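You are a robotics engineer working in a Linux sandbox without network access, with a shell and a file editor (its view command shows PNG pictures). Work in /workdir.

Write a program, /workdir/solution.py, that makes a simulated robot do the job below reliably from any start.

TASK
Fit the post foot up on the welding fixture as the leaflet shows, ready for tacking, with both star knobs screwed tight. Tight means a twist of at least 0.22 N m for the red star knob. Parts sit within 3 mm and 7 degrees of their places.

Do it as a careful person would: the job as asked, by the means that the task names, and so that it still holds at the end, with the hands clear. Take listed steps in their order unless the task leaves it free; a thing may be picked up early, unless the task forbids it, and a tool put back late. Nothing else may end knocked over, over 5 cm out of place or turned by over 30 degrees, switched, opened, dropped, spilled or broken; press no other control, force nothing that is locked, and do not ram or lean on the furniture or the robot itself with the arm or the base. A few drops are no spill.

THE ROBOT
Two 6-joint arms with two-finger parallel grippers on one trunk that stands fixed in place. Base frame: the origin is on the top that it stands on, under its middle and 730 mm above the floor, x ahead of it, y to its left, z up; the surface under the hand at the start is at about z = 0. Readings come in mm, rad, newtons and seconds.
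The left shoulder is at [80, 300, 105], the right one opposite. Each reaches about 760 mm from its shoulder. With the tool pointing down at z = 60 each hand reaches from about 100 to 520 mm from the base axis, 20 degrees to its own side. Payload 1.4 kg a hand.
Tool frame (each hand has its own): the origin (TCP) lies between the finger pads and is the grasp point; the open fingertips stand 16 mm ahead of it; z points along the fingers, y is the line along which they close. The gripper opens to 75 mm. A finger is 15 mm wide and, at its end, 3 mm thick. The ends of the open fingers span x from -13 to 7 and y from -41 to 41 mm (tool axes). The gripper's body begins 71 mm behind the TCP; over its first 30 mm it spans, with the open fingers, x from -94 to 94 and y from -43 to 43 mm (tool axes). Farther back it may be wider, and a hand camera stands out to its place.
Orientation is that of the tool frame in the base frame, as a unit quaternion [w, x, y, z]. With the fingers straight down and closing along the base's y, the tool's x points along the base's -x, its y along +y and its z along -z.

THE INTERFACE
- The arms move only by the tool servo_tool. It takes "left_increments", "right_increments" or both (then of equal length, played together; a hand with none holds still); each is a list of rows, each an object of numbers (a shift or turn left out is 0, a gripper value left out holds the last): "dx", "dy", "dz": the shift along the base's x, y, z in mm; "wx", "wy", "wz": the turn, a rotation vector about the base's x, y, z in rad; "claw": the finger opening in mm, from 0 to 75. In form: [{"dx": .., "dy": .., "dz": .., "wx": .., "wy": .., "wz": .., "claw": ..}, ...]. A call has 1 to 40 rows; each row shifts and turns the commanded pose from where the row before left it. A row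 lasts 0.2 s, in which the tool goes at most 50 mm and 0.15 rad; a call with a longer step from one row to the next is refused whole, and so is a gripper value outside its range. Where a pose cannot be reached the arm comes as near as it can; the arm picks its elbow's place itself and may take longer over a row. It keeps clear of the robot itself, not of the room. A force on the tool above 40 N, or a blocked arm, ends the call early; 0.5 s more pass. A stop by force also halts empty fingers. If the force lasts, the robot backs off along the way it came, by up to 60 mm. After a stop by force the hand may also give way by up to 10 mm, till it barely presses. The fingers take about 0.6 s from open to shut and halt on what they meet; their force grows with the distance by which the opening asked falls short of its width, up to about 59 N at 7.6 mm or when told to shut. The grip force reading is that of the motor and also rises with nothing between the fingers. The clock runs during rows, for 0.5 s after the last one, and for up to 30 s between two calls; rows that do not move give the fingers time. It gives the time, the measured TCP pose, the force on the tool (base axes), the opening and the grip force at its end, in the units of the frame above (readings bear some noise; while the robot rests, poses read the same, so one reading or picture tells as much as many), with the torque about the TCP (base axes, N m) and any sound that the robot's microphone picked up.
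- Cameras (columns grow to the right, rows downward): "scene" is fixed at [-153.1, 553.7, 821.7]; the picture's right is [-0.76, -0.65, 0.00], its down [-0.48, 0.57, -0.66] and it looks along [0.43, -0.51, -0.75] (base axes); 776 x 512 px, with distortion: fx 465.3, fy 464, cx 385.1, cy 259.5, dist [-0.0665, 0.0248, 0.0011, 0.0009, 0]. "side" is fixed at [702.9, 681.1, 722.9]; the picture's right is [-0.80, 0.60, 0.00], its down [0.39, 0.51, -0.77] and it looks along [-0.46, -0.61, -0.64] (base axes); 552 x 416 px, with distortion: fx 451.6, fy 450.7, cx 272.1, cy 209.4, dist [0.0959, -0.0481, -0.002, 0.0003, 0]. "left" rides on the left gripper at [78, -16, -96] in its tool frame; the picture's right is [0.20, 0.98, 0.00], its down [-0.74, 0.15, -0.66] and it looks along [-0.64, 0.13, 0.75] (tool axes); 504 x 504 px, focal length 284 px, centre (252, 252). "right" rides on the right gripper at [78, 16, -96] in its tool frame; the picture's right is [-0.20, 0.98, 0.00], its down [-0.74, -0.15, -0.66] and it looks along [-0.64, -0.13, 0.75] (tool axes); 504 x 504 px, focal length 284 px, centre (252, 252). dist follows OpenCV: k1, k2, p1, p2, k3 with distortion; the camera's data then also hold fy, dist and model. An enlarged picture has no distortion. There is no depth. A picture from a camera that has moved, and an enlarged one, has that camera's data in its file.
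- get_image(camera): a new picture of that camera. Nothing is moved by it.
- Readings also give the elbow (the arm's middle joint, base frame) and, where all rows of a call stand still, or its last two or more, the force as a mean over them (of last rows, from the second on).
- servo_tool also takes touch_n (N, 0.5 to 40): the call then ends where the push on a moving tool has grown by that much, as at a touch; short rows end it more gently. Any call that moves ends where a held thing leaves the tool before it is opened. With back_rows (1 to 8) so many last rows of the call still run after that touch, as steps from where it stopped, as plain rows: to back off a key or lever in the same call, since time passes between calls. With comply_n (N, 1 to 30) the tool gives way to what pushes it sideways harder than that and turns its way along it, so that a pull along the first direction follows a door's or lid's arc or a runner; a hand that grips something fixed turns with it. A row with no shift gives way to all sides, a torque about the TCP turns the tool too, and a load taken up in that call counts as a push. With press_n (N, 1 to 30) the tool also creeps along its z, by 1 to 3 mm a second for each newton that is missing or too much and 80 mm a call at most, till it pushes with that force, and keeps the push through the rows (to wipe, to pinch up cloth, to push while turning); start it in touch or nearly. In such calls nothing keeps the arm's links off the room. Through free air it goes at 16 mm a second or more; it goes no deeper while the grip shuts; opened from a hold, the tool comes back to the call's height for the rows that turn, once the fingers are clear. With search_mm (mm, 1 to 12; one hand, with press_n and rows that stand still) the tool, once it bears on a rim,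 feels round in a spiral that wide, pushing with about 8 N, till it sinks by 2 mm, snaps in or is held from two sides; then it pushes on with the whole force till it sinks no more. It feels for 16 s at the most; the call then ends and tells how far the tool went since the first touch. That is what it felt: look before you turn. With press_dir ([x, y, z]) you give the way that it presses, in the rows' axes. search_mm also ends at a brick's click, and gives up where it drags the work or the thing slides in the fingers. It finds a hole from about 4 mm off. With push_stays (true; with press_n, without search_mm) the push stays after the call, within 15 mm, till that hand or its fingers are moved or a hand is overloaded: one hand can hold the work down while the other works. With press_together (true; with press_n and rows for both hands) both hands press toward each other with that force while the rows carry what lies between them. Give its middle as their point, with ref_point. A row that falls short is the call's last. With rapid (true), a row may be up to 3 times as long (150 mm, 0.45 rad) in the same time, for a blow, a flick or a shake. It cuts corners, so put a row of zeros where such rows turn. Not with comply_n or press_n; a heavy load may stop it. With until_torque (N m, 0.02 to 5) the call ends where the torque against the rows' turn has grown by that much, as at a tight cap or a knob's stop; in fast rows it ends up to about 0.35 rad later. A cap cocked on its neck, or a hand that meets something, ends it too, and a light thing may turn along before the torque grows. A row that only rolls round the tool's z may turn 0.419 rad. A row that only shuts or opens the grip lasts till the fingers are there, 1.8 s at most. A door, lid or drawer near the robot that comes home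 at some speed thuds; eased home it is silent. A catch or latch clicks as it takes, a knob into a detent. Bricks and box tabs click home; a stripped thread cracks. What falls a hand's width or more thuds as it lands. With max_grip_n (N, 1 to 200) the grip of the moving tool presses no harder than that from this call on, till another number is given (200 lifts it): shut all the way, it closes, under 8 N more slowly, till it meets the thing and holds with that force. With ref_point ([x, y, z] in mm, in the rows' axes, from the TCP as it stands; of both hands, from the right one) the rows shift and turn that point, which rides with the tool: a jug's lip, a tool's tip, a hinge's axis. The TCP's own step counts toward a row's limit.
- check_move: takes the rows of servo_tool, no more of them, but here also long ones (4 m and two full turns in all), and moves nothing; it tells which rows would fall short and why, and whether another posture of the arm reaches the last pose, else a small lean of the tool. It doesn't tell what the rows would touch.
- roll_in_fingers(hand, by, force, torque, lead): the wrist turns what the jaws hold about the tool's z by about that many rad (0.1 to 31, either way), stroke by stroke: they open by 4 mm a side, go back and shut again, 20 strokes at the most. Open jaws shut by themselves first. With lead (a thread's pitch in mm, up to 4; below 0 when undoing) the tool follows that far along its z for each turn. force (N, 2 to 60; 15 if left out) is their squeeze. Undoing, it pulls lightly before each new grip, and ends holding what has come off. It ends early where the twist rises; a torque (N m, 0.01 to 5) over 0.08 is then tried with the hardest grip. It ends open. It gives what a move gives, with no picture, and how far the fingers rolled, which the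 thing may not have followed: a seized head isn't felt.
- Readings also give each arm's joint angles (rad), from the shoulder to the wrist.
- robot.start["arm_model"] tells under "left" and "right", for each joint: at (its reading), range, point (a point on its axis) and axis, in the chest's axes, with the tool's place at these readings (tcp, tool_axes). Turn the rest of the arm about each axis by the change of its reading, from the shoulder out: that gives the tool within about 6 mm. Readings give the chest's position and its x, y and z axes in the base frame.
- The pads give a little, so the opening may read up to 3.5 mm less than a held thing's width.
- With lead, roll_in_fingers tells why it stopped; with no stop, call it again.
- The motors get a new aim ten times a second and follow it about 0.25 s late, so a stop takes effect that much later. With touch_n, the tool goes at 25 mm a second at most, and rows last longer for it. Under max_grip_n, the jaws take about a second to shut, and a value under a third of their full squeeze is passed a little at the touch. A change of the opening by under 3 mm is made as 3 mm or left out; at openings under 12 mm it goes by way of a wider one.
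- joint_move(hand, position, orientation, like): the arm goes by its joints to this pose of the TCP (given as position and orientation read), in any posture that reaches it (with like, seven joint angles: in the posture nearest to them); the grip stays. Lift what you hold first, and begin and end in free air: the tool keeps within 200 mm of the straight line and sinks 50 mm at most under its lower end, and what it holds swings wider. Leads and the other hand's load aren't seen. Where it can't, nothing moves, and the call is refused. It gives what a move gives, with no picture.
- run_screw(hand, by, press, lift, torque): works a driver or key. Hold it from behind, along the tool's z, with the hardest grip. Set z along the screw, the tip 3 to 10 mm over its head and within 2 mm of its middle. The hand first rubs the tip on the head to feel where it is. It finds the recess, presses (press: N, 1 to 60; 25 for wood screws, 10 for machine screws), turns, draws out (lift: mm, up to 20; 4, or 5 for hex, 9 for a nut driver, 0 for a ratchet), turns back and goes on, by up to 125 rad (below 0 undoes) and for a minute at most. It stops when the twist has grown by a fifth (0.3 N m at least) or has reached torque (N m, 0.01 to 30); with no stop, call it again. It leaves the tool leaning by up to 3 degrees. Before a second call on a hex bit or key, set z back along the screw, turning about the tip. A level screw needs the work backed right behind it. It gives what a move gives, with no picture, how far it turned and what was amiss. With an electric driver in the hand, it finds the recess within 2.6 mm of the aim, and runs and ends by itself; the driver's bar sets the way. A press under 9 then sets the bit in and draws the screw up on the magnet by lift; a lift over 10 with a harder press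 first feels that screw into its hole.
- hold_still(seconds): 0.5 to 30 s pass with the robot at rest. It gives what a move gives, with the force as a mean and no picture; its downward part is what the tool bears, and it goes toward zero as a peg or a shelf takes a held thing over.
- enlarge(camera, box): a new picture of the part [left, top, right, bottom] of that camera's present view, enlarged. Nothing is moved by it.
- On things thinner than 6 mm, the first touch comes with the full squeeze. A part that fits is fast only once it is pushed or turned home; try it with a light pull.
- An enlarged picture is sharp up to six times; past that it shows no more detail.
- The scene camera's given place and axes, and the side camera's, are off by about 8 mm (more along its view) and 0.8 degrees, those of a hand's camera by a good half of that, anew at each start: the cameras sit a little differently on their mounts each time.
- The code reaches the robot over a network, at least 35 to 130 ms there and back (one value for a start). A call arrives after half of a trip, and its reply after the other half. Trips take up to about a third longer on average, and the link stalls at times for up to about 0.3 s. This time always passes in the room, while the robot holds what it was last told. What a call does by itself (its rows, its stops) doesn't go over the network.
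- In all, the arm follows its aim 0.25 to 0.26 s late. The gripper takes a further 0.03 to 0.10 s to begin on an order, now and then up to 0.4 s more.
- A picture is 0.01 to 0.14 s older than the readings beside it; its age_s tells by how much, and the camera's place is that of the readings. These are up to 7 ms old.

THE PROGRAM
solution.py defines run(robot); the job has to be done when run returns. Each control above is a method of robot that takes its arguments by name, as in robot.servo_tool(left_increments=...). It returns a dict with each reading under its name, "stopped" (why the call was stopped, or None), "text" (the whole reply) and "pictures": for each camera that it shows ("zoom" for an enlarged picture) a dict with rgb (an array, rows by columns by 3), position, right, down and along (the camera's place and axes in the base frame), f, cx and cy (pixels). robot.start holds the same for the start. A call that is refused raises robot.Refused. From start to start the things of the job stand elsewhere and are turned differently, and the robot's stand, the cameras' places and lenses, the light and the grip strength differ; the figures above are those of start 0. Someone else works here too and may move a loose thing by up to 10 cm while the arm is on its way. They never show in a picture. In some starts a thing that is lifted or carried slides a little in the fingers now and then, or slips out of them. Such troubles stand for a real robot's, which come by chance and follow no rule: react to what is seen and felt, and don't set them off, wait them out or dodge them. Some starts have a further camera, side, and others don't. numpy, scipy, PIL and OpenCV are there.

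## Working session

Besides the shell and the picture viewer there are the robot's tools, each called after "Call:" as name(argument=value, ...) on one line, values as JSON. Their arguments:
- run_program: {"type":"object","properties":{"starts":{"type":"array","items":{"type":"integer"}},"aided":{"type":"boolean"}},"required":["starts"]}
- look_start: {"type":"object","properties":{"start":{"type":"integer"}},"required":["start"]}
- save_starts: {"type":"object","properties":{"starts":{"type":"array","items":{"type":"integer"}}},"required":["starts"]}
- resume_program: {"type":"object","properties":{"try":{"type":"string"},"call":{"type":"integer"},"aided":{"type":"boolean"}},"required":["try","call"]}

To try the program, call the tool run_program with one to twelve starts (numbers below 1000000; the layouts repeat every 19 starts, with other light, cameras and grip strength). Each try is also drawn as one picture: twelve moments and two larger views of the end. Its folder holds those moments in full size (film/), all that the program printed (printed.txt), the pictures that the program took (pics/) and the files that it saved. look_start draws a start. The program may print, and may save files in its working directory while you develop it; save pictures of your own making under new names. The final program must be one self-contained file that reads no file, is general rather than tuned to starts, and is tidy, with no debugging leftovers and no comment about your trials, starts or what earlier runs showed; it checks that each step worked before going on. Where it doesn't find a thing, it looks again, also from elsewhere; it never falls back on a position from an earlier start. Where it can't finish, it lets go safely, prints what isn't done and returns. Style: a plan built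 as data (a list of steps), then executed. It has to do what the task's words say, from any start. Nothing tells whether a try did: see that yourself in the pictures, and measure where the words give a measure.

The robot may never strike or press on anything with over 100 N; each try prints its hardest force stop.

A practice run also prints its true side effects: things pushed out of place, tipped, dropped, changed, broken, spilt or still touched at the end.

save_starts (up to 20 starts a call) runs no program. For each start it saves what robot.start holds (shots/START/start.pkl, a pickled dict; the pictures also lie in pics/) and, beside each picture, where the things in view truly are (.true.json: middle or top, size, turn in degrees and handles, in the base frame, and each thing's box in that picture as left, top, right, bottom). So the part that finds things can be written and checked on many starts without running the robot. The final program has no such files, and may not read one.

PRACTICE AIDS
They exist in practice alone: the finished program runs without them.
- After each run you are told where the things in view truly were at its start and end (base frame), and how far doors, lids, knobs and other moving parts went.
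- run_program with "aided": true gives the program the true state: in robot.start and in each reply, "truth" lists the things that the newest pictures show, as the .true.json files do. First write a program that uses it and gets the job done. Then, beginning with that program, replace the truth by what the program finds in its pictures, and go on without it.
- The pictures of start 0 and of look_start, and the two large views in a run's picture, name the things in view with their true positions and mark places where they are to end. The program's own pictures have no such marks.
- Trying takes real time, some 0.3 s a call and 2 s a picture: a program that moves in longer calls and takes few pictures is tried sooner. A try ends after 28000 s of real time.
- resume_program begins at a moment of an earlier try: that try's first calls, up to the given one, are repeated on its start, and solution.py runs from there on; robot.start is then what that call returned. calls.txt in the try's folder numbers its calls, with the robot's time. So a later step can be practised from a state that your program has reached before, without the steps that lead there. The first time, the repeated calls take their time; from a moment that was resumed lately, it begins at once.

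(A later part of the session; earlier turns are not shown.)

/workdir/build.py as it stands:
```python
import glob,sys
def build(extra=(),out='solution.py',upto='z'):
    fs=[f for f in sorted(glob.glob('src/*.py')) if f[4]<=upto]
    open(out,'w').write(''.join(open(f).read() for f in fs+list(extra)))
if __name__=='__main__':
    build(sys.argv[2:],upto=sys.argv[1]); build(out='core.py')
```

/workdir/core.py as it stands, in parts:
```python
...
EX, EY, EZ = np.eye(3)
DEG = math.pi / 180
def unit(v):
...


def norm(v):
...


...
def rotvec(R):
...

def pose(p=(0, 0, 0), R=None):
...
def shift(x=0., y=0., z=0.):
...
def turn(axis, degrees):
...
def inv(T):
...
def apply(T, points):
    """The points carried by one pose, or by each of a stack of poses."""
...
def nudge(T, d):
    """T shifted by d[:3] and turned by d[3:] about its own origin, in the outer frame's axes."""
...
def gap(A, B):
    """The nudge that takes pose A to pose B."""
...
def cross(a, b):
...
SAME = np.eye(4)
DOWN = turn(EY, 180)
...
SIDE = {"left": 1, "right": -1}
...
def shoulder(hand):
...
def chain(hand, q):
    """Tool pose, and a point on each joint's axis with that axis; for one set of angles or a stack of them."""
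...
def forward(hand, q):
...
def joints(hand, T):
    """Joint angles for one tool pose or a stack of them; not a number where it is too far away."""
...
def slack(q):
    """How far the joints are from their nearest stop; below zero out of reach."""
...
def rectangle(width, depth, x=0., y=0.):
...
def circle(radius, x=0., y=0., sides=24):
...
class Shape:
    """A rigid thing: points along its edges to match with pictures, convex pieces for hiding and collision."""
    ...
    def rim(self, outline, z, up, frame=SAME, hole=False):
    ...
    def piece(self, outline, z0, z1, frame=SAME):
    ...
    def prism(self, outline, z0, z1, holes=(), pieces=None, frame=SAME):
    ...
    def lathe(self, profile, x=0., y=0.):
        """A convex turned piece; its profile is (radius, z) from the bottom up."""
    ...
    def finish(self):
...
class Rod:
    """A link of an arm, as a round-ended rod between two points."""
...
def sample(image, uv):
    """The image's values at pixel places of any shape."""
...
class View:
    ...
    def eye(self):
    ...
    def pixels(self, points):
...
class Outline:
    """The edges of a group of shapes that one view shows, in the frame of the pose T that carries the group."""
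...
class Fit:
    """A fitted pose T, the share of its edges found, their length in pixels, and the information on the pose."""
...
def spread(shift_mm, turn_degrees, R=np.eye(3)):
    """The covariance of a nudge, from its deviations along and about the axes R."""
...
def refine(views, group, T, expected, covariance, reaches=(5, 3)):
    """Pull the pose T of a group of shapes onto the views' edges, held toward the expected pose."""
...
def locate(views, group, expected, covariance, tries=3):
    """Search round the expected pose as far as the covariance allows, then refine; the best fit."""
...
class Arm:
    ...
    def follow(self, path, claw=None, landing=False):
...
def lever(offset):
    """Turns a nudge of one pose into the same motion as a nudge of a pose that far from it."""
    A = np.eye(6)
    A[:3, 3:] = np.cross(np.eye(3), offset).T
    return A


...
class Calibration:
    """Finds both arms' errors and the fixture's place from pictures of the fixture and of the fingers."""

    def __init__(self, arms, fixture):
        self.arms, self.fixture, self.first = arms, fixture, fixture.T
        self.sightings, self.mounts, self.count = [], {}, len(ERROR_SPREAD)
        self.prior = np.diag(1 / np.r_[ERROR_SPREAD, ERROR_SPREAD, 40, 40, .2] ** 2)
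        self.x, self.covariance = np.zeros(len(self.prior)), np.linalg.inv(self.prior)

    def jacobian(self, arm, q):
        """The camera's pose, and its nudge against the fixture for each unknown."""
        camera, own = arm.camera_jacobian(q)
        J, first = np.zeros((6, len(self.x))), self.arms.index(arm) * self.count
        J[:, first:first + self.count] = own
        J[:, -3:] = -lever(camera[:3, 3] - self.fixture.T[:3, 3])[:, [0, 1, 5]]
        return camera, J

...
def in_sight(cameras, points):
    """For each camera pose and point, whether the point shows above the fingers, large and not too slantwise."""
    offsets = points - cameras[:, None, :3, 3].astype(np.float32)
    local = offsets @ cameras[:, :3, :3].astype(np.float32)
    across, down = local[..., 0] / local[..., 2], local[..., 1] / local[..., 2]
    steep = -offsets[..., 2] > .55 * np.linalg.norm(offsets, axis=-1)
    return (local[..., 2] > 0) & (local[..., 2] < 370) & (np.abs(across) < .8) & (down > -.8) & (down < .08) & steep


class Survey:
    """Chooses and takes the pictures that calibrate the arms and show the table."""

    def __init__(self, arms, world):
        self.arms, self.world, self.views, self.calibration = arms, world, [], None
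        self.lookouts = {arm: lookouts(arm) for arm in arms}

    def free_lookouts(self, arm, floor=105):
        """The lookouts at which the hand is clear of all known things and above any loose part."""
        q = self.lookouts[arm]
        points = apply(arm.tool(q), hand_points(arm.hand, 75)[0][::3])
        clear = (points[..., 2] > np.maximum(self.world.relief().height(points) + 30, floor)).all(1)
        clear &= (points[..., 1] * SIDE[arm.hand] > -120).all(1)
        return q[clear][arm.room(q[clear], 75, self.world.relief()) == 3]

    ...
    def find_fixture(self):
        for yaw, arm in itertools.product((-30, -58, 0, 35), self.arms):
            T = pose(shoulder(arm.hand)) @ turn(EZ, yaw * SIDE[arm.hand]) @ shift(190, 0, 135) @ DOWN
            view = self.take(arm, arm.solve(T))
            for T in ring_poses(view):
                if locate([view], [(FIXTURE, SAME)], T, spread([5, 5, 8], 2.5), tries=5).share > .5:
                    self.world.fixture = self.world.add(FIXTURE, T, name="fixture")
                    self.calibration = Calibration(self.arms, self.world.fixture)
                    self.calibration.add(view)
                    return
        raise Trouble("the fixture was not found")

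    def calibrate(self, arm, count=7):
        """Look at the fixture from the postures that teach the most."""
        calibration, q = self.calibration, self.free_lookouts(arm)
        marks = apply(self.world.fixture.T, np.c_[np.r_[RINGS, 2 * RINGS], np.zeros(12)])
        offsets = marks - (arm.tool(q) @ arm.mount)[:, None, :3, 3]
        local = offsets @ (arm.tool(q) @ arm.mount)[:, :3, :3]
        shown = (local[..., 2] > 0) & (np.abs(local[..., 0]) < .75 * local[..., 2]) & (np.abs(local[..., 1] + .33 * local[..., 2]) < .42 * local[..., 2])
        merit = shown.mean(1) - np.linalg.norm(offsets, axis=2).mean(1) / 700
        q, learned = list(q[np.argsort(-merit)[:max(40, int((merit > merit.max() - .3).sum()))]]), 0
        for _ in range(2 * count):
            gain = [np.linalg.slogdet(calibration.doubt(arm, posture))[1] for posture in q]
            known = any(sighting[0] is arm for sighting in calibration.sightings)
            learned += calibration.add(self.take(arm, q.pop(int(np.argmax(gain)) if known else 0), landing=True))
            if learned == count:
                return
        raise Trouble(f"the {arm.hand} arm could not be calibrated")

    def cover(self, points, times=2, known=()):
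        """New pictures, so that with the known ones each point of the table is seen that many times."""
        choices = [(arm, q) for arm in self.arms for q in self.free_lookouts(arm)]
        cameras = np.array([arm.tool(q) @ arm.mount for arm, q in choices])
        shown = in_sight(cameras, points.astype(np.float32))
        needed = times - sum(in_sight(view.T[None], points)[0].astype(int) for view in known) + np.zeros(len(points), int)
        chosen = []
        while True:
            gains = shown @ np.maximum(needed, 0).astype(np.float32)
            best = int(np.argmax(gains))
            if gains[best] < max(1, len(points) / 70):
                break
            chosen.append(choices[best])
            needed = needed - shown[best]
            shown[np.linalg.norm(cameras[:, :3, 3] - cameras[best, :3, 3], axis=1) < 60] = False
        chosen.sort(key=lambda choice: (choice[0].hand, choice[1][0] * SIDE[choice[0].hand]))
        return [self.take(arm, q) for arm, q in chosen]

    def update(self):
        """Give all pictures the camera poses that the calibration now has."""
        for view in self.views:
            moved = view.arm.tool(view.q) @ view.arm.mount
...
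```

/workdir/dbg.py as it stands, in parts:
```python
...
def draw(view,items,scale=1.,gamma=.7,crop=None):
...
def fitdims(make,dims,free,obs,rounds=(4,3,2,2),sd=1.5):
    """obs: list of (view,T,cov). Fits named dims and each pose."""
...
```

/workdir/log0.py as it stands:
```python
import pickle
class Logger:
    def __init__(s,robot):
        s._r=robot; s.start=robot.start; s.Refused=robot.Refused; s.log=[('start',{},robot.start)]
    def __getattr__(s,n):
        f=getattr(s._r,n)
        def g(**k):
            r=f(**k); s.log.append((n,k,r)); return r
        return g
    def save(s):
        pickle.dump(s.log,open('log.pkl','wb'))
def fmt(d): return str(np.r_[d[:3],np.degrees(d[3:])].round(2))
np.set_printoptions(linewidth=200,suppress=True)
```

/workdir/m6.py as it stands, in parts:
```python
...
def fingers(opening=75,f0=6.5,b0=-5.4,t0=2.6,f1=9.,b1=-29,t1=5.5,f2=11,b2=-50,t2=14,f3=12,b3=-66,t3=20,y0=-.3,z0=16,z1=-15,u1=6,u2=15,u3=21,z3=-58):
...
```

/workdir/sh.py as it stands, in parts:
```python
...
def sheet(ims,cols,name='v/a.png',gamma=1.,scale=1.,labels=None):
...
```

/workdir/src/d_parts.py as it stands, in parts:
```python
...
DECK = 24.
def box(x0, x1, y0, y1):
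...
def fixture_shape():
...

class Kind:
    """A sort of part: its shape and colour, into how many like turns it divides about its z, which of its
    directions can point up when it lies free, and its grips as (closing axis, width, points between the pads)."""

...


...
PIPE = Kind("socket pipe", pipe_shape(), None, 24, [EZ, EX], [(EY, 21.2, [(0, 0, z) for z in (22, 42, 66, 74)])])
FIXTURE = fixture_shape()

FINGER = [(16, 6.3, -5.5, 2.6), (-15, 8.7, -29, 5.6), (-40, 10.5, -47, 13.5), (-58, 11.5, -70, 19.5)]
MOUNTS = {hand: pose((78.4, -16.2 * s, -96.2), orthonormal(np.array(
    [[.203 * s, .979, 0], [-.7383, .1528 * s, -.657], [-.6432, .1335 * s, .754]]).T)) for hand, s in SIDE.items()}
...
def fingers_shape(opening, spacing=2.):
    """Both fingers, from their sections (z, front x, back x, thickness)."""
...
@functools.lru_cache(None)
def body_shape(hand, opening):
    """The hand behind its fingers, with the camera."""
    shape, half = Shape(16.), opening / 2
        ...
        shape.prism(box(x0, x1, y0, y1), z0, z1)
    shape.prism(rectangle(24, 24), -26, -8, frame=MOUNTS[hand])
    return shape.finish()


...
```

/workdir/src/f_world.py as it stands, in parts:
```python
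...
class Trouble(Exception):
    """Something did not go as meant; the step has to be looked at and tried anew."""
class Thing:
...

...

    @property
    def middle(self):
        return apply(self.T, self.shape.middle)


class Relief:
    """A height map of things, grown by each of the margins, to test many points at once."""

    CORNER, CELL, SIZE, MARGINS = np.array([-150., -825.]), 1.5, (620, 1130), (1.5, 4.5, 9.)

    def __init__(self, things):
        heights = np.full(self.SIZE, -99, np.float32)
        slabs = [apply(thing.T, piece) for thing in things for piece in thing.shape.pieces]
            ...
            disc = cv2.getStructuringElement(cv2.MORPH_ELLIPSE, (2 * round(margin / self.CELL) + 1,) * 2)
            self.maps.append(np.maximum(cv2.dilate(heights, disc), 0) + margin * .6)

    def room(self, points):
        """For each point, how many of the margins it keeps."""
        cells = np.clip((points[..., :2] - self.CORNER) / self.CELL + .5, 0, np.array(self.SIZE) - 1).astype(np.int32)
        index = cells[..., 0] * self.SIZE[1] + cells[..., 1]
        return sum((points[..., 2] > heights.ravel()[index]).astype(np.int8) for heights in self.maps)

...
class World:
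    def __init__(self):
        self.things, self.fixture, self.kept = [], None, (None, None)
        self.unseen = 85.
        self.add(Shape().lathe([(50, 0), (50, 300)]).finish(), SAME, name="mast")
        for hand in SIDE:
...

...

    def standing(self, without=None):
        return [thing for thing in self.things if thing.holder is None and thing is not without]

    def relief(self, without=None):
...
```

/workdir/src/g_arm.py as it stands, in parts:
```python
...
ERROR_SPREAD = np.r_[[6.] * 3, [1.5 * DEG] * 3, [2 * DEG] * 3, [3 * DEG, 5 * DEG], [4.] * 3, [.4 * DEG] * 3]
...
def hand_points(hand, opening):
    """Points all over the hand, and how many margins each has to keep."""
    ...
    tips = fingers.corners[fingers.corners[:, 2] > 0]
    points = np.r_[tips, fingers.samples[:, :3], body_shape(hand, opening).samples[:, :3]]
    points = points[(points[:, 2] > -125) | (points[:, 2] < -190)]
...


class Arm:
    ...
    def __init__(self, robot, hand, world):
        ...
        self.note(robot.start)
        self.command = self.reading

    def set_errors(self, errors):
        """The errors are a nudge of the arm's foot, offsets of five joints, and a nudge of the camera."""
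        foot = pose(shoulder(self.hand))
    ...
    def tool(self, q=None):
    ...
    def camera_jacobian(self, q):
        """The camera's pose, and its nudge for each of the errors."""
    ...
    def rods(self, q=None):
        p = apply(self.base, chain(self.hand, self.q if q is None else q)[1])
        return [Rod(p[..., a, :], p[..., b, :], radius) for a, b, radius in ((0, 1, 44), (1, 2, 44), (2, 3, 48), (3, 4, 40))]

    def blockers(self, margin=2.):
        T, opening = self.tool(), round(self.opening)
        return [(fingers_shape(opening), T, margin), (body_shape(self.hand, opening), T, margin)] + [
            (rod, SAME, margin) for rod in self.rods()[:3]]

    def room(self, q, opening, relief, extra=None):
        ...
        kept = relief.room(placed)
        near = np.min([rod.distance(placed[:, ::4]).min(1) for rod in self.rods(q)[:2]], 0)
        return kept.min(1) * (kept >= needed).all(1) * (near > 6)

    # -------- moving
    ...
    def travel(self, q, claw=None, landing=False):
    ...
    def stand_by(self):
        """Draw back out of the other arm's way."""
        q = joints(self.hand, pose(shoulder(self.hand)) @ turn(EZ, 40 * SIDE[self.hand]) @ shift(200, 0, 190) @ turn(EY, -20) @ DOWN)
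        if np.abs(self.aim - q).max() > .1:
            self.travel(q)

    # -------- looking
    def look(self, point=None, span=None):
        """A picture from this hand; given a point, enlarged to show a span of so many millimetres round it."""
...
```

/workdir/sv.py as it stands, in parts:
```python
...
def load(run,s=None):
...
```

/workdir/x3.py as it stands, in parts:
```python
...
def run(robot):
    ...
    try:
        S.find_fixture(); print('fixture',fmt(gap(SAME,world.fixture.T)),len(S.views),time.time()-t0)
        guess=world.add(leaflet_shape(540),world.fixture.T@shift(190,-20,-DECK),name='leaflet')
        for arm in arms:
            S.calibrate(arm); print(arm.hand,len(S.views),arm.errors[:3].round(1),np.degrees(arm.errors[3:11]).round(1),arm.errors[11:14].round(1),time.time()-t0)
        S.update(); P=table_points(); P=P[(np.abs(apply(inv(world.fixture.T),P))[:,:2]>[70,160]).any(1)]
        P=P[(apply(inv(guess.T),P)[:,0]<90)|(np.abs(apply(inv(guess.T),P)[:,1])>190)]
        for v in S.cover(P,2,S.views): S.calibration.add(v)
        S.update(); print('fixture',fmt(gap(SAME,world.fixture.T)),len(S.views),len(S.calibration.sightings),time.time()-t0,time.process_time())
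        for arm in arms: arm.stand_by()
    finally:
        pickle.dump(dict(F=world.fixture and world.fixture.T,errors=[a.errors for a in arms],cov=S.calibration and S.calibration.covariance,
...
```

View /workdir/v/a.png

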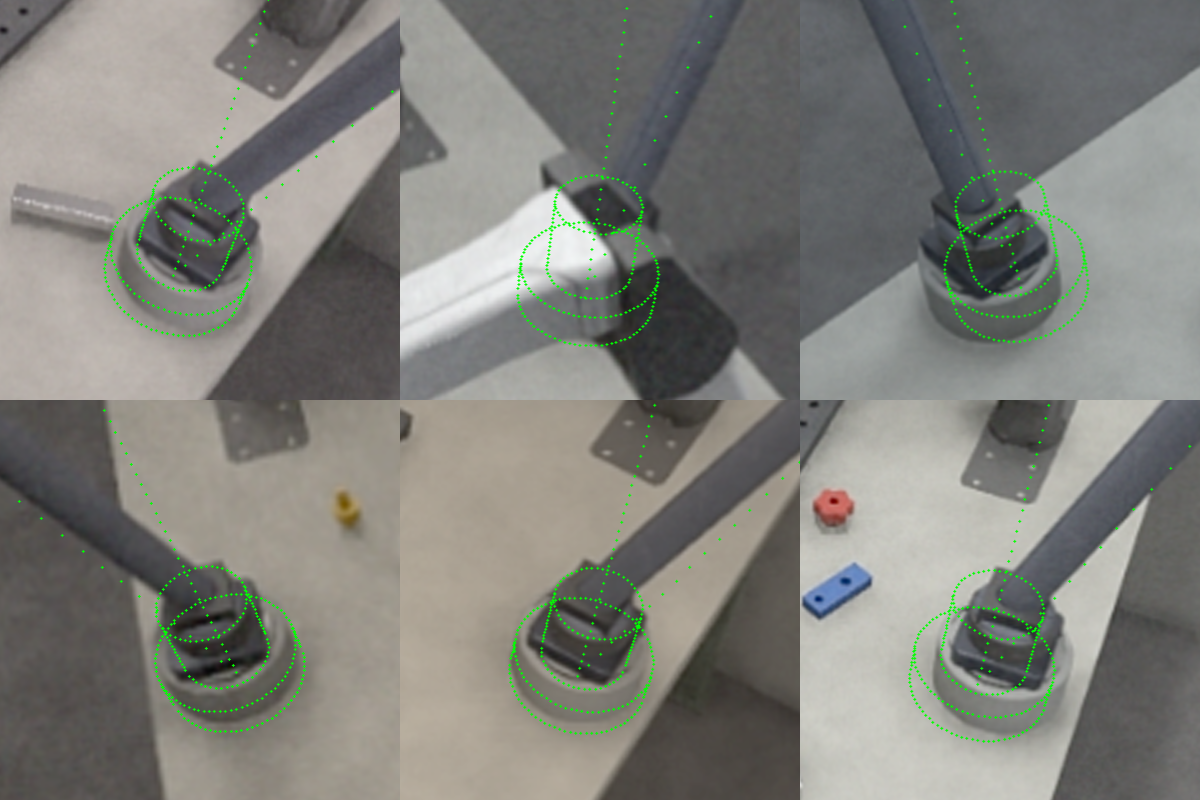

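```bash
cd /workdir; python3 - <<'E'
import re
s=open('src/d_parts.py').read()
s=s.replace("    shape.prism(rectangle(24, 24), -26, -8, frame=MOUNTS[hand])\n","")
s=s.replace('def body_shape(hand, opening):\n    """The hand behind its fingers, with the camera."""','def body_shape(opening):\n    """The hand behind its fingers."""')
open('src/d_parts.py','w').write(s)
s=open('src/g_arm.py').read()
s=s.replace("points = np.r_[tips, fingers.samples[:, :3], body_shape(hand, opening).samples[:, :3]]","camera = apply(MOUNTS[hand], list(itertools.product((-13, 13), (-13, 13), (-24, 1))))\n    points = np.r_[tips, fingers.samples[:, :3], body_shape(opening).samples[:, :3], camera]")
s=s.replace("body_shape(self.hand, opening)","body_shape(opening)")
open('src/g_arm.py','w').write(s)
E
python3 build.py z log0.py x3.py
cat > o5.py <<'E'
from sv import *
import inspect
dflt=lambda f:{k:v.default for k,v in inspect.signature(f).parameters.items()}
def furn(bx0=-58,bx1=42,by0=230,by1=440,bh=18,hx0=-37,hx1=19,h1=265,h2=320,h3=376,h4=422,hr=5,
   sx0=100,sx1=112,sy0=190,sy1=352,sh=10,rx0=-55,rx1=45,ry0=-448,ry1=-228,rh=18,lx0=102,lx1=128,ly0=-435,ly1=-175,lh=14,tw=10,tl=20,th=3):
    s=Shape(2.)
    s.prism(box(bx0,bx1,by0,by1),-DECK,bh-DECK)
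    for x in (hx0,hx1):
        for y in (h1,h2,h3,h4): s.rim(circle(hr,x,y,14),bh-DECK,1,hole=True)
    s.prism(box(sx0,sx1,sy0,sy1),-DECK,sh-DECK).prism(box(rx0,rx1,ry0,ry1),-DECK,rh-DECK).prism(box(lx0,lx1,ly0,ly1),-DECK,lh-DECK)
    for x,y0,y1 in(((bx0+bx1)/2,by0,by1),((sx0+sx1)/2,sy0,sy1),((rx0+rx1)/2,ry0,ry1),((lx0+lx1)/2,ly0,ly1),(0,-168,168)):
        s.prism(box(x-tw,x+tw,y0-tl,y0),-DECK,th-DECK).prism(box(x-tw,x+tw,y1,y1+tl),-DECK,th-DECK)
    s.lines+=FIXTURE.lines; s.pieces+=FIXTURE.pieces
    return s.finish()
if __name__=='__main__':
    D,V,w,arms=load(sys.argv[1])
    O=[(v,D['F'],spread(1.2,.15)) for v in V]
    d=dflt(furn); d,Ts=fitdims(furn,d,list(d),O,rounds=(8,6,4,3,2,2),sd=4)
    sh=furn(**d); n=[len(Outline(v,[(sh,SAME)],T).points) for v,T in zip(V,Ts)]
    sheet([draw(V[k],[(sh,Ts[k])],1.25)[:380] for k in eval(sys.argv[2])],2)
E
python3 o5.py runs/013_start0 "[0,20,23,28,31,33]"
```

```text
bx0=-60.01(0.11) bx1=40.11(0.12) by0=230.03(0.11) by1=440.23(0.32) bh=19.47(0.12) hx0=-36.03(0.16) hx1=16.06(0.18) h1=264.90(0.19) h2=319.95(0.19) h3=376.17(1.13) h4=418.01(0.84) hr=5.25(0.07) sx0=98.45(0.12) sx1=112.13(0.15) sy0=189.94(0.23) sy1=349.98(0.23) sh=12.94(0.16) rx0=-54.79(0.12) rx1=45.50(0.17) ry0=-446.91(0.42) ry1=-225.27(0.14) rh=17.30(0.16) lx0=99.20(0.18) lx1=129.95(0.24) ly0=-437.12(0.46) ly1=-175.05(0.29) lh=12.65(0.21) tw=11.55(0.07) tl=22.00(0.09) th=2.88(0.13)
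```

View /workdir/v/a.png

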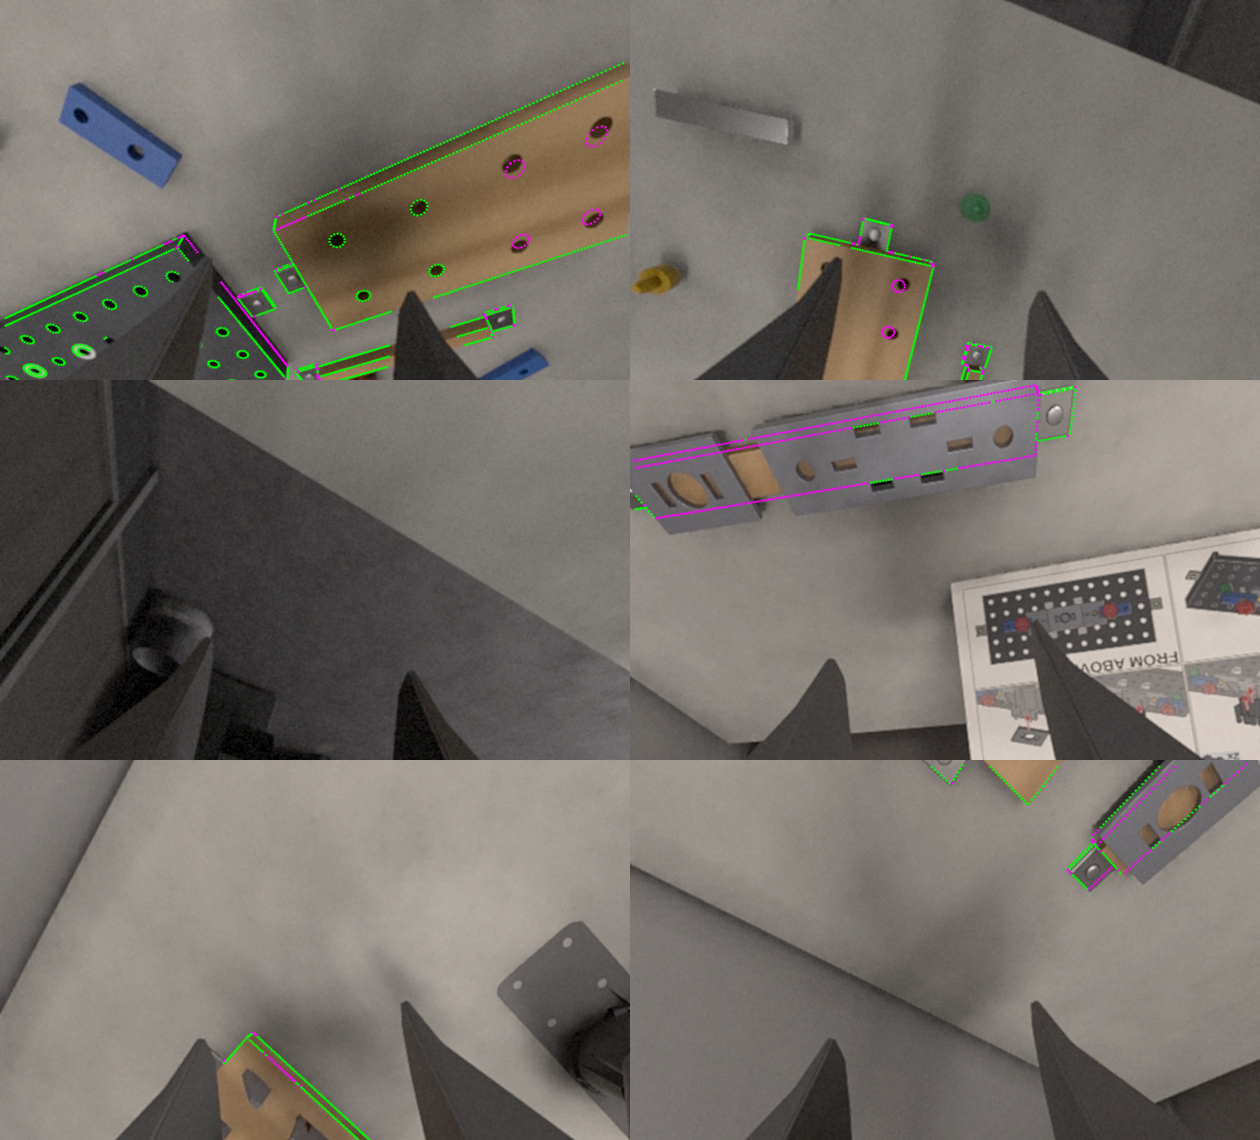

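```bash
cd /workdir; python3 - <<'E'
s=open('src/d_parts.py').read()
s=s.replace('''class Kind:
''','''def furniture_shape():
    """The wooden holders that are screwed to the table round the fixture, in the fixture's frame."""
    holders = [(-60, 40, 230, 440, 20), (98, 112, 190, 350, 13), (-55, 45, -445, -225, 18)]
    lath, shape = (100, 130, -435, -175, 14), Shape(2.)
    for *sides, height in holders:
        shape.prism(box(*sides), -DECK, height - DECK)
    shape.piece(box(*lath[:4]), -DECK, lath[4] - DECK)
    for x, y in itertools.product((-36, 16), (265, 320)):
        shape.rim(circle(5.2, x, y, 14), 20 - DECK, 1, hole=True)
    for x0, x1, y0, y1, _ in holders + [lath, (0, 0, -168, 168, 0)]:
        for y in (y0 - 11, y1 + 11):
            shape.prism(rectangle(23.5, 22, (x0 + x1) / 2, y), -DECK, 3 - DECK)
            shape.piece(circle(4.5, (x0 + x1) / 2, y, 6), -DECK, 6 - DECK)
    return shape.finish()


def walls_shape():
    """The room's walls along the far side and the right end of the table, in the fixture's frame."""
    shape = Shape()
    shape.piece(box(-400, 900, -1100, -625), -DECK, 900)
    shape.piece(box(460, 900, -1100, 1100), -DECK, 900)
    return shape.finish()


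def mast_shape():
    shape = Shape().lathe([(51, 0), (51, 40)])
    for x0, x1, half, height in ((-34, 34, 34, 58), (-30, 30, 30, 118), (-55, 18, 22, 200), (-140, -15, 22, 450)):
        shape.piece(box(x0, x1, -half, half), 0, height)
    return shape.finish()


class Kind:
''')
s=s.replace("FIXTURE = fixture_shape()\n","FIXTURE, FURNITURE = fixture_shape(), furniture_shape()\n")
open('src/d_parts.py','w').write(s)

s=open('src/f_world.py').read()
s=s.replace('''            self.maps.append(np.maximum(cv2.dilate(heights, disc), 0) + margin * .6)
''','''            self.maps.append(np.maximum(cv2.dilate(heights, disc), 0) + margin * .6)
        self.wide = cv2.dilate(cv2.dilate(self.maps[-1], np.ones((35, 35))), np.eye(3, dtype=np.uint8) * 0 + cv2.getStructuringElement(cv2.MORPH_CROSS, (3, 3)), iterations=11)

    def cells(self, points):
        cells = np.clip((points[..., :2] - self.CORNER) / self.CELL + .5, 0, np.array(self.SIZE) - 1).astype(np.int32)
        return cells[..., 0] * self.SIZE[1] + cells[..., 1]
''').replace("np.eye(3, dtype=np.uint8) * 0 + ","")
s=s.replace('''        cells = np.clip((points[..., :2] - self.CORNER) / self.CELL + .5, 0, np.array(self.SIZE) - 1).astype(np.int32)
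        index = cells[..., 0] * self.SIZE[1] + cells[..., 1]
        return sum(''','''        index = self.cells(points)
        return sum(''')
s=s.replace('''        cells = np.clip((points[..., :2] - self.CORNER) / self.CELL + .5, 0, np.array(self.SIZE) - 1).astype(np.int32)
        return self.maps[-1][cells[..., 0], cells[..., 1]]
''','''        return self.maps[-1].ravel()[self.cells(points)]

    def clears_link(self, points):
        """Whether an arm's link can have its middle at these points."""
        return points[..., 2] > self.wide.ravel()[self.cells(points)] + 35
''')
s=s.replace("self.add(Shape().lathe([(50, 0), (50, 300)]).finish(), SAME, name=\"mast\")","self.add(mast_shape(), SAME, name=\"mast\")")
s=s.replace("self.things, self.fixture, self.kept = [], None, (None, None)","self.things, self.cell, self.kept = [], [], (None, None)")
s=s.replace('''    def standing(self''','''    @property
    def fixture(self):
        return self.cell[0].T

    def set_fixture(self, T):
        """The furniture and the walls keep their places round the fixture."""
        self.cell = self.cell or [self.add(shape, T, name=name) for shape, name in (
            (FIXTURE, "fixture"), (FURNITURE, "furniture"), (walls_shape(), "walls"))]
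        for thing in self.cell:
            thing.T = T

    def standing(self''')
open('src/f_world.py','w').write(s)

s=open('src/g_arm.py').read()
s=s.replace('''        near = np.min([rod.distance(placed[:, ::4]).min(1) for rod in self.rods(q)[:2]], 0)
        return kept.min(1) * (kept >= needed).all(1) * (near > 6)
''','''        rods = self.rods(q)
        near = np.min([rod.distance(placed[:, ::5]).min(1) for rod in rods[:2] + self.other.rods(self.other.rest)], 0)
        links = np.concatenate([np.linspace(rod.a, rod.b, 5, axis=1)[:, 1:] for rod in rods[1:4]], 1)
        return kept.min(1) * (kept >= needed).all(1) * (near > 6) * relief.clears_link(links).all(1)
''')
s=s.replace('''        p = apply(self.base, chain(self.hand, self.q if q is None else q)[1])
        return [Rod(p[..., a, :], p[..., b, :], radius) for a, b, radius in ((0, 1, 44), (1, 2, 44), (2, 3, 48), (3, 4, 40))]
''','''        """The foot, upper arm, forearm, wrist and hand."""
        T, p, _ = chain(self.hand, self.q if q is None else q)
        p = apply(self.base, np.concatenate([p[..., :5, :], T[..., None, :3, 3]], -2))
        return [Rod(p[..., i, :], p[..., i + 1, :], radius) for i, radius in enumerate((44, 44, 48, 40, 75))]
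''')
s=s.replace('''        q = joints(self.hand, pose(shoulder(self.hand)) @ turn(EZ, 40 * SIDE[self.hand]) @ shift(200, 0, 190) @ turn(EY, -20) @ DOWN)
        if np.abs(self.aim - q).max() > .1:
            self.travel(q)
''','''        if np.abs(self.aim - self.rest).max() > .1:
            self.travel(self.rest)
''')
s=s.replace('''        self.command = self.reading

    def set_errors''','''        self.command = self.reading
        self.rest = joints(hand, pose(shoulder(hand)) @ turn(EZ, 8 * SIDE[hand]) @ shift(190, 0, 190) @ turn(EY, -20) @ DOWN)

    def set_errors''')
open('src/g_arm.py','w').write(s)
E
cat > src/h_survey.py <<'E'


# ---------------------------------------------------------------- calibration and survey

RINGS = np.array([(-30, -30, 0), (30, -30, 0), (30, 30, 0), (-30, 30, 0), (0, -60, 0), (0, 60, 0)], float)
LANDMARKS = [(FIXTURE, SAME), (FURNITURE, SAME)]
CAMERA_NOISE = spread(.45, .14)


def lever(offset):
    """Turns a nudge of one pose into the same motion as a nudge of a pose that far from it."""
    A = np.eye(6)
    A[:3, 3:] = np.cross(np.eye(3), offset).T
    return A


def resect(view, points, uv, start, covariance):
    """The pose near start that brings the points to those pixels, and its covariance."""
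    T, prior = start, np.linalg.inv(covariance)
    for _ in range(4):
        here = view.pixels(apply(T, points)).ravel()
        J = np.array([view.pixels(apply(nudge(T, d), points)).ravel() - here for d in np.eye(6) * 1e-4]).T * 1e4
        H = J.T @ J + prior
        T = nudge(T, np.linalg.solve(H, J.T @ (uv.ravel() - here) + prior @ gap(T, start)))
    return T, np.linalg.inv(H)


def find_rings(view):
    """The fixture as fitted from its white and yellow rings on, if the picture shows them."""
    x, y = np.meshgrid(np.arange(60, 620, 1.5), np.arange(-520, 520, 1.5), indexing="ij")
    grey = cv2.cvtColor(view.rgb, cv2.COLOR_RGB2GRAY).astype(np.float32)
    flat = np.sqrt(sample(grey, view.pixels(np.dstack([x, y, np.full(x.shape, DECK)]))))
    on, off = (np.sort([np.roll(flat, tuple((offset / 1.5).round().astype(int)), (0, 1))
                        for offset in circle(radius, sides=10)], 0) for radius in (6.8, 13))
    ringed = on[1] - np.maximum(flat, off[-2])
    peaks = np.argwhere((ringed > .5) & (ringed == cv2.dilate(ringed, np.ones((11, 11)))))
    peaks = tuple(peaks[np.argsort(-ringed[tuple(peaks.T)])[:16]].T)
    model, spots, found = RINGS @ [1, 1j, 0], x[peaks] + 1j * y[peaks], []
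    for (a, b), (i, j) in itertools.product(itertools.combinations(spots, 2), itertools.permutations(range(4), 2)):
        factor = (b - a) / (model[j] - model[i])
        if abs(abs(factor) - 1) < .22 and factor.real > .5:
            centre = a - factor * model[i]
            misses = np.abs(centre + factor * model[:, None] - spots)
            near = misses.min(1) < 8
            if near.sum() >= 5:
                found.append((np.minimum(misses.min(1), 8).sum(), centre, factor, near, spots[misses.argmin(1)[near]]))
    if not found:
        return Fit(SAME)
    _, centre, factor, near, spots = min(found, key=lambda entry: entry[0])
    uv = view.pixels(np.c_[spots.real, spots.imag, np.full(len(spots), DECK)])
    T = shift(centre.real, centre.imag, DECK) @ turn(EZ, np.angle(factor, deg=True))
    T, covariance = resect(view, RINGS[near], uv, T, spread([40, 40, 25], 3.5))
    rough = locate([view], LANDMARKS[:1], T, 2 * covariance + spread(.7, .2), tries=5)
    return refine([view], LANDMARKS, rough.T, rough.T, 2 * covariance, (4, 3))


class Calibration:
    """Finds both arms' errors and the fixture's place from pictures of the fixture and of the fingers."""

    def __init__(self, arms, world):
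        self.arms, self.world, self.first = arms, world, world.fixture
        self.sightings, self.mounts, self.count = [], {}, len(ERROR_SPREAD)
        self.prior = np.diag(1 / np.r_[ERROR_SPREAD, ERROR_SPREAD, 40, 40, .2] ** 2)
        self.x, self.covariance = np.zeros(len(self.prior)), np.linalg.inv(self.prior)

    def jacobian(self, arm, q):
        """The camera's pose, and its nudge against the fixture for each unknown."""
        camera, own = arm.camera_jacobian(q)
        J, first = np.zeros((6, len(self.x))), self.arms.index(arm) * self.count
        J[:, first:first + self.count] = own
        J[:, -3:] = -lever(camera[:3, 3] - self.world.fixture[:3, 3])[:, [0, 1, 5]]
        return camera, J

    def doubt(self, arm, q):
        J = self.jacobian(arm, q)[1]
        return J @ self.covariance @ J.T + CAMERA_NOISE

    def add(self, view):
        """Learn from this picture, if it shows the fixture or its furniture well."""
        F = self.world.fixture
        A = lever(F[:3, 3] - view.eye)
        doubt = A @ self.doubt(view.arm, view.q) @ A.T
        fit = find_rings(view) if np.trace(doubt[:2, :2]) > 20 else Fit(F)
        if fit.share < .6 and np.trace(doubt[:2, :2]) < 200:
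            fit = locate([view], LANDMARKS, F, 2 * doubt)
        if fit.share < .6 or fit.length < 450:
            return False
        information = A.T @ fit.information @ A
        self.sightings.append((view.arm, view.q, inv(fit.T) @ view.T,
                               np.linalg.solve(np.eye(6) + information @ CAMERA_NOISE, information)))
        self.solve()
        return True

    def solve(self):
        for _ in range(3):
            H, g = self.prior.copy(), -self.prior @ self.x
            for arm, q, camera, information in self.sightings:
                modelled, J = self.jacobian(arm, q)
                miss = gap(modelled, self.world.fixture @ camera)
                weight = 1 if len(self.sightings) < 12 else min(1, 25 / (miss @ information @ miss + 1e-9)) ** .5
                H, g = H + weight * J.T @ information @ J, g + weight * J.T @ information @ miss
            for arm, (mount, information) in self.mounts.items():
                part = slice(self.arms.index(arm) * self.count + 11, (self.arms.index(arm) + 1) * self.count)
                H[part, part] += information
                g[part] += information @ gap(arm.mount, mount)
            self.covariance = np.linalg.inv(H)
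            self.x = self.x + self.covariance @ g
            self.world.set_fixture(nudge(self.first, np.r_[self.x[-3:-1], 0, 0, 0, self.x[-1]]))
            for i, arm in enumerate(self.arms):
                arm.set_errors(self.x[i * self.count:(i + 1) * self.count])


def lookouts():
    """High postures from which a hand's camera looks down on the table."""
    planar = []
    for radius, tilt in itertools.product((150, 220, 300, 370), (0, 14)):
        column = joints("left", np.array([shift(60 + radius, 300, z) @ turn(EY, -tilt) @ DOWN for z in range(180, 110, -5)]))
        planar += list(column[slack(column) > .1][:1, 1:4])
    wrists = [(0, 0)] + [(side * s, roll * s) for s in (1, -1) for side, roll in ((0, 45), (0, 90), (-25, 80), (-45, 90), (20, 80))]
    return np.array([[yaw * DEG, *bends, side * DEG, roll * DEG] for bends in planar for yaw in range(-105, 106, 15)
                     for side, roll in wrists])


def in_sight(cameras, points, farthest=420):
    """For each camera pose and point, whether the point shows above the fingers, large and not too slantwise."""
    offsets = (points - cameras[:, None, :3, 3]).astype(np.float32)
    local, distance = offsets @ cameras[:, :3, :3].astype(np.float32), np.linalg.norm(offsets, axis=-1)
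    across, down = local[..., 0] / local[..., 2], local[..., 1] / local[..., 2]
    inside = (local[..., 2] > 0) & (np.abs(across) < .8) & (down > -.8) & (down < -.08)
    return inside & (distance < farthest) & (-offsets[..., 2] > .55 * distance)


class Survey:
    """Chooses and takes the pictures that calibrate the arms and show the table."""

    def __init__(self, arms, world):
        self.arms, self.world, self.views, self.calibration = arms, world, [], None
        self.lookouts = lookouts()

    def free_lookouts(self, arm, floor=105):
        """The lookouts at which the hand is clear of all known things and above any loose part."""
        q = self.lookouts
        points = apply(arm.tool(q), hand_points(arm.hand, 75)[0][::3])
        clear = (points[..., 2] > np.maximum(self.world.relief().height(points) + 30, floor)).all(1)
        clear &= (points[..., 1] * SIDE[arm.hand] > -120).all(1)
        return q[clear][arm.room(q[clear], 75, self.world.relief()) == 3]

    def take(self, arm, q):
        arm.other.stand_by()
        arm.travel(q, claw=75, landing=True)
        self.views.append(arm.look())
        return self.views[-1]

    def find_fixture(self):
        for (yaw, radius), arm in itertools.product(((-42, 190), (-15, 190), (-60, 215), (-35, 250)), self.arms):
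            T = pose(shoulder(arm.hand)) @ turn(EZ, yaw * SIDE[arm.hand]) @ shift(radius, 0, 150) @ DOWN
            view = self.take(arm, arm.solve(T))
            fit = find_rings(view)
            if fit.share > .6:
                self.world.set_fixture(shift(*fit.T[:2, 3], DECK) @ turn(EZ, rotvec(fit.T[:3, :3])[2] / DEG))
                self.calibration = Calibration(self.arms, self.world)
                self.calibration.add(view)
                return
        raise Trouble("the fixture was not found")

    def calibrate(self, arm, count=7):
        """Look at the rings first, then at the landmarks from the postures that teach the most."""
        calibration, F, q = self.calibration, self.world.fixture, self.free_lookouts(arm)
        cameras = arm.tool(q) @ arm.mount
        marks = apply(F, np.r_[FIXTURE.samples[::25, :3], FURNITURE.samples[::25, :3]])
        shown = in_sight(cameras, marks).mean(1)
        slant = unit(cameras[:, :3, 3] - F[:3, 3])[:, 2]
        ringed = in_sight(cameras, apply(F, 1.7 * RINGS), 600).mean(1) + slant
        fresh = np.ones(len(q), bool)
        for _ in range(2 * count):
            learned = sum(sighting[0] is arm for sighting in calibration.sightings)
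            if learned == count:
                return
            merit = np.where(fresh, ringed if learned < 3 else shown, -1)
            choices = np.argsort(-merit)[:(1, 15, 15, 120)[min(learned, 3)]]
            best = max(choices, key=lambda i: np.linalg.slogdet(calibration.doubt(arm, q[i]))[1])
            fresh &= np.abs(q - q[best]).max(1) > .3
            calibration.add(self.take(arm, q[best]))
        raise Trouble(f"the {arm.hand} arm could not be calibrated")

    def cover(self, points, times=2, known=()):
        """New pictures, so that with the known ones each point of the table is seen that many times."""
        choices = [(arm, q) for arm in self.arms for q in self.free_lookouts(arm)]
        cameras = np.array([arm.tool(q) @ arm.mount for arm, q in choices])
        shown = in_sight(cameras, points)
        needed = times - sum(in_sight(view.T[None], points)[0].astype(int) for view in known) + np.zeros(len(points), int)
        chosen = []
        while True:
            gains = shown @ np.maximum(needed, 0).astype(np.float32)
            best = int(np.argmax(gains))
            if gains[best] < max(1, len(points) / 70):
                break
            chosen.append(choices[best])
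            needed = needed - shown[best]
            shown[np.linalg.norm(cameras[:, :3, 3] - cameras[best, :3, 3], axis=1) < 60] = False
        chosen.sort(key=lambda choice: (choice[0].hand, choice[1][0] * SIDE[choice[0].hand]))
        return [self.take(arm, q) for arm, q in chosen]

    def update(self):
        """Give all pictures the camera poses that the calibration now has."""
        for view in self.views:
            view.T = view.arm.tool(view.q) @ view.arm.mount
E
python3 - <<'E'
s=open('/workdir/x3.py').read()
s=s.replace("world.fixture.T","world.fixture").replace("F=world.fixture and world.fixture,","F=world.cell and world.fixture,")
s=s.replace("P=P[(apply(inv(guess.T)","L=apply(inv(world.fixture),P); P=P[(np.abs(L[:,1])<570)&(L[:,0]<330)]\n        P=P[(apply(inv(guess.T)")
open('/workdir/x3.py','w').write(s)
E
python3 build.py z log0.py x3.py; python3 - <<'E'
from sv import *
for run in ('runs/013_start5','runs/013_start0'):
  D,V,w,arms=load(run)
  for k,v in enumerate(V[:19]):
    v.T=v.told; v.blockers=[(fingers_shape(75),forward(v.arm.hand,v.q),2)]
    f=find_rings(v)
    if f.share: print(k,round(f.share,2),int(f.length),fmt(gap(SAME,f.T)))
q=lookouts(); C=forward('left',q)@MOUNTS['left']; print(np.c_[np.degrees(q[77:88,4:]),C[77:88,:3,3],np.degrees(np.arccos(-C[77:88,2,2]))].round())
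E
```

```text
1 0.91 3382 [ 307.85 -162.56   31.09    1.32   -3.02   -6.09]
2 0.83 3595 [ 296.67 -194.41   46.2    -2.81   -2.9    -3.88]
3 0.82 2792 [ 292.41 -187.64   45.21   -3.16   -2.75   -4.03]
5 0.86 2601 [ 302.94 -191.17   55.62   -2.57   -4.14   -3.37]
10 0.82 2929 [ 272.73 -196.12   53.2    -2.95   -0.38   -3.73]
13 0.74 2289 [ 297.04 -177.52   40.26   -1.86   -4.95   -3.63]
2 0.77 2691 [318.26 -44.6   23.67  -0.22   1.81   6.14]
5 0.81 2634 [304.24 -66.79  31.47  -0.54   4.36   5.64]
6 0.67 1820 [319.6  -36.43  19.94  -2.21   3.31   5.73]
7 0.71 2311 [320.12 -62.79  30.98  -2.13   4.27   5.53]
8 0.79 3105 [316.78 -46.73  25.72  -2.39   2.94   5.64]
9 0.72 2364 [311.48 -37.02  12.07   0.73   4.33   5.77]
10 0.83 3399 [306.28 -49.4   27.93  -2.14   1.3    5.95]
12 0.87 3064 [305.78 -64.92  22.01   1.32   1.25  -3.69]
13 0.7 1891 [296.02 -84.88   9.28   0.8    2.64  -3.3 ]
14 0.83 2663 [299.93 -62.34  24.98   2.2    2.56  -2.94]
16 0.88 2339 [301.24 -57.45  29.09   1.38   1.99  -3.48]
17 0.86 3324 [305.7  -67.82  20.6    1.9    2.07  -3.03]
18 0.71 2119 [299.72 -82.64  15.95   1.33   1.65  -3.43]
[[  0.   0. 132. 284. 236.  41.]
 [  0.  45. 156. 375. 236.  41.]
 [  0.  90. 238. 422. 236.  41.]
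 [-25.  80. 217. 436. 293.  20.]
 [-45.  90. 238. 436. 343.   9.]
 [ 20.  80. 217. 387. 200.  60.]
 [  0. -45. 179. 202. 236.  41.]
 [  0. -90. 270. 178. 236.  41.]
 [ 25. -80. 249. 159. 295.  16.]
 [ 45. -90. 270. 164. 343.   9.]
 [-20. -80. 249. 208. 198.  61.]]
```

```bash
cd /workdir; python3 - <<'E'
s=open('/workdir/x3.py').read()
s=s.replace("        for arm in arms: arm.stand_by()\n","""        for arm in arms:
            arm.other.stand_by(); arm.travel(arm.solve(pose(shoulder(arm.hand))@turn(EZ,-30*SIDE[arm.hand])@shift(170,0,140)@DOWN))
            for claw in (75,30,8):
                arm.follow([arm.aim]*5,claw); S.views.append(arm.look(apply(arm.tool(),(0,0,-5)),110))
""")
open('/workdir/x3.py','w').write(s)
E
python3 build.py z log0.py x3.py
```

```text
(no output)
```

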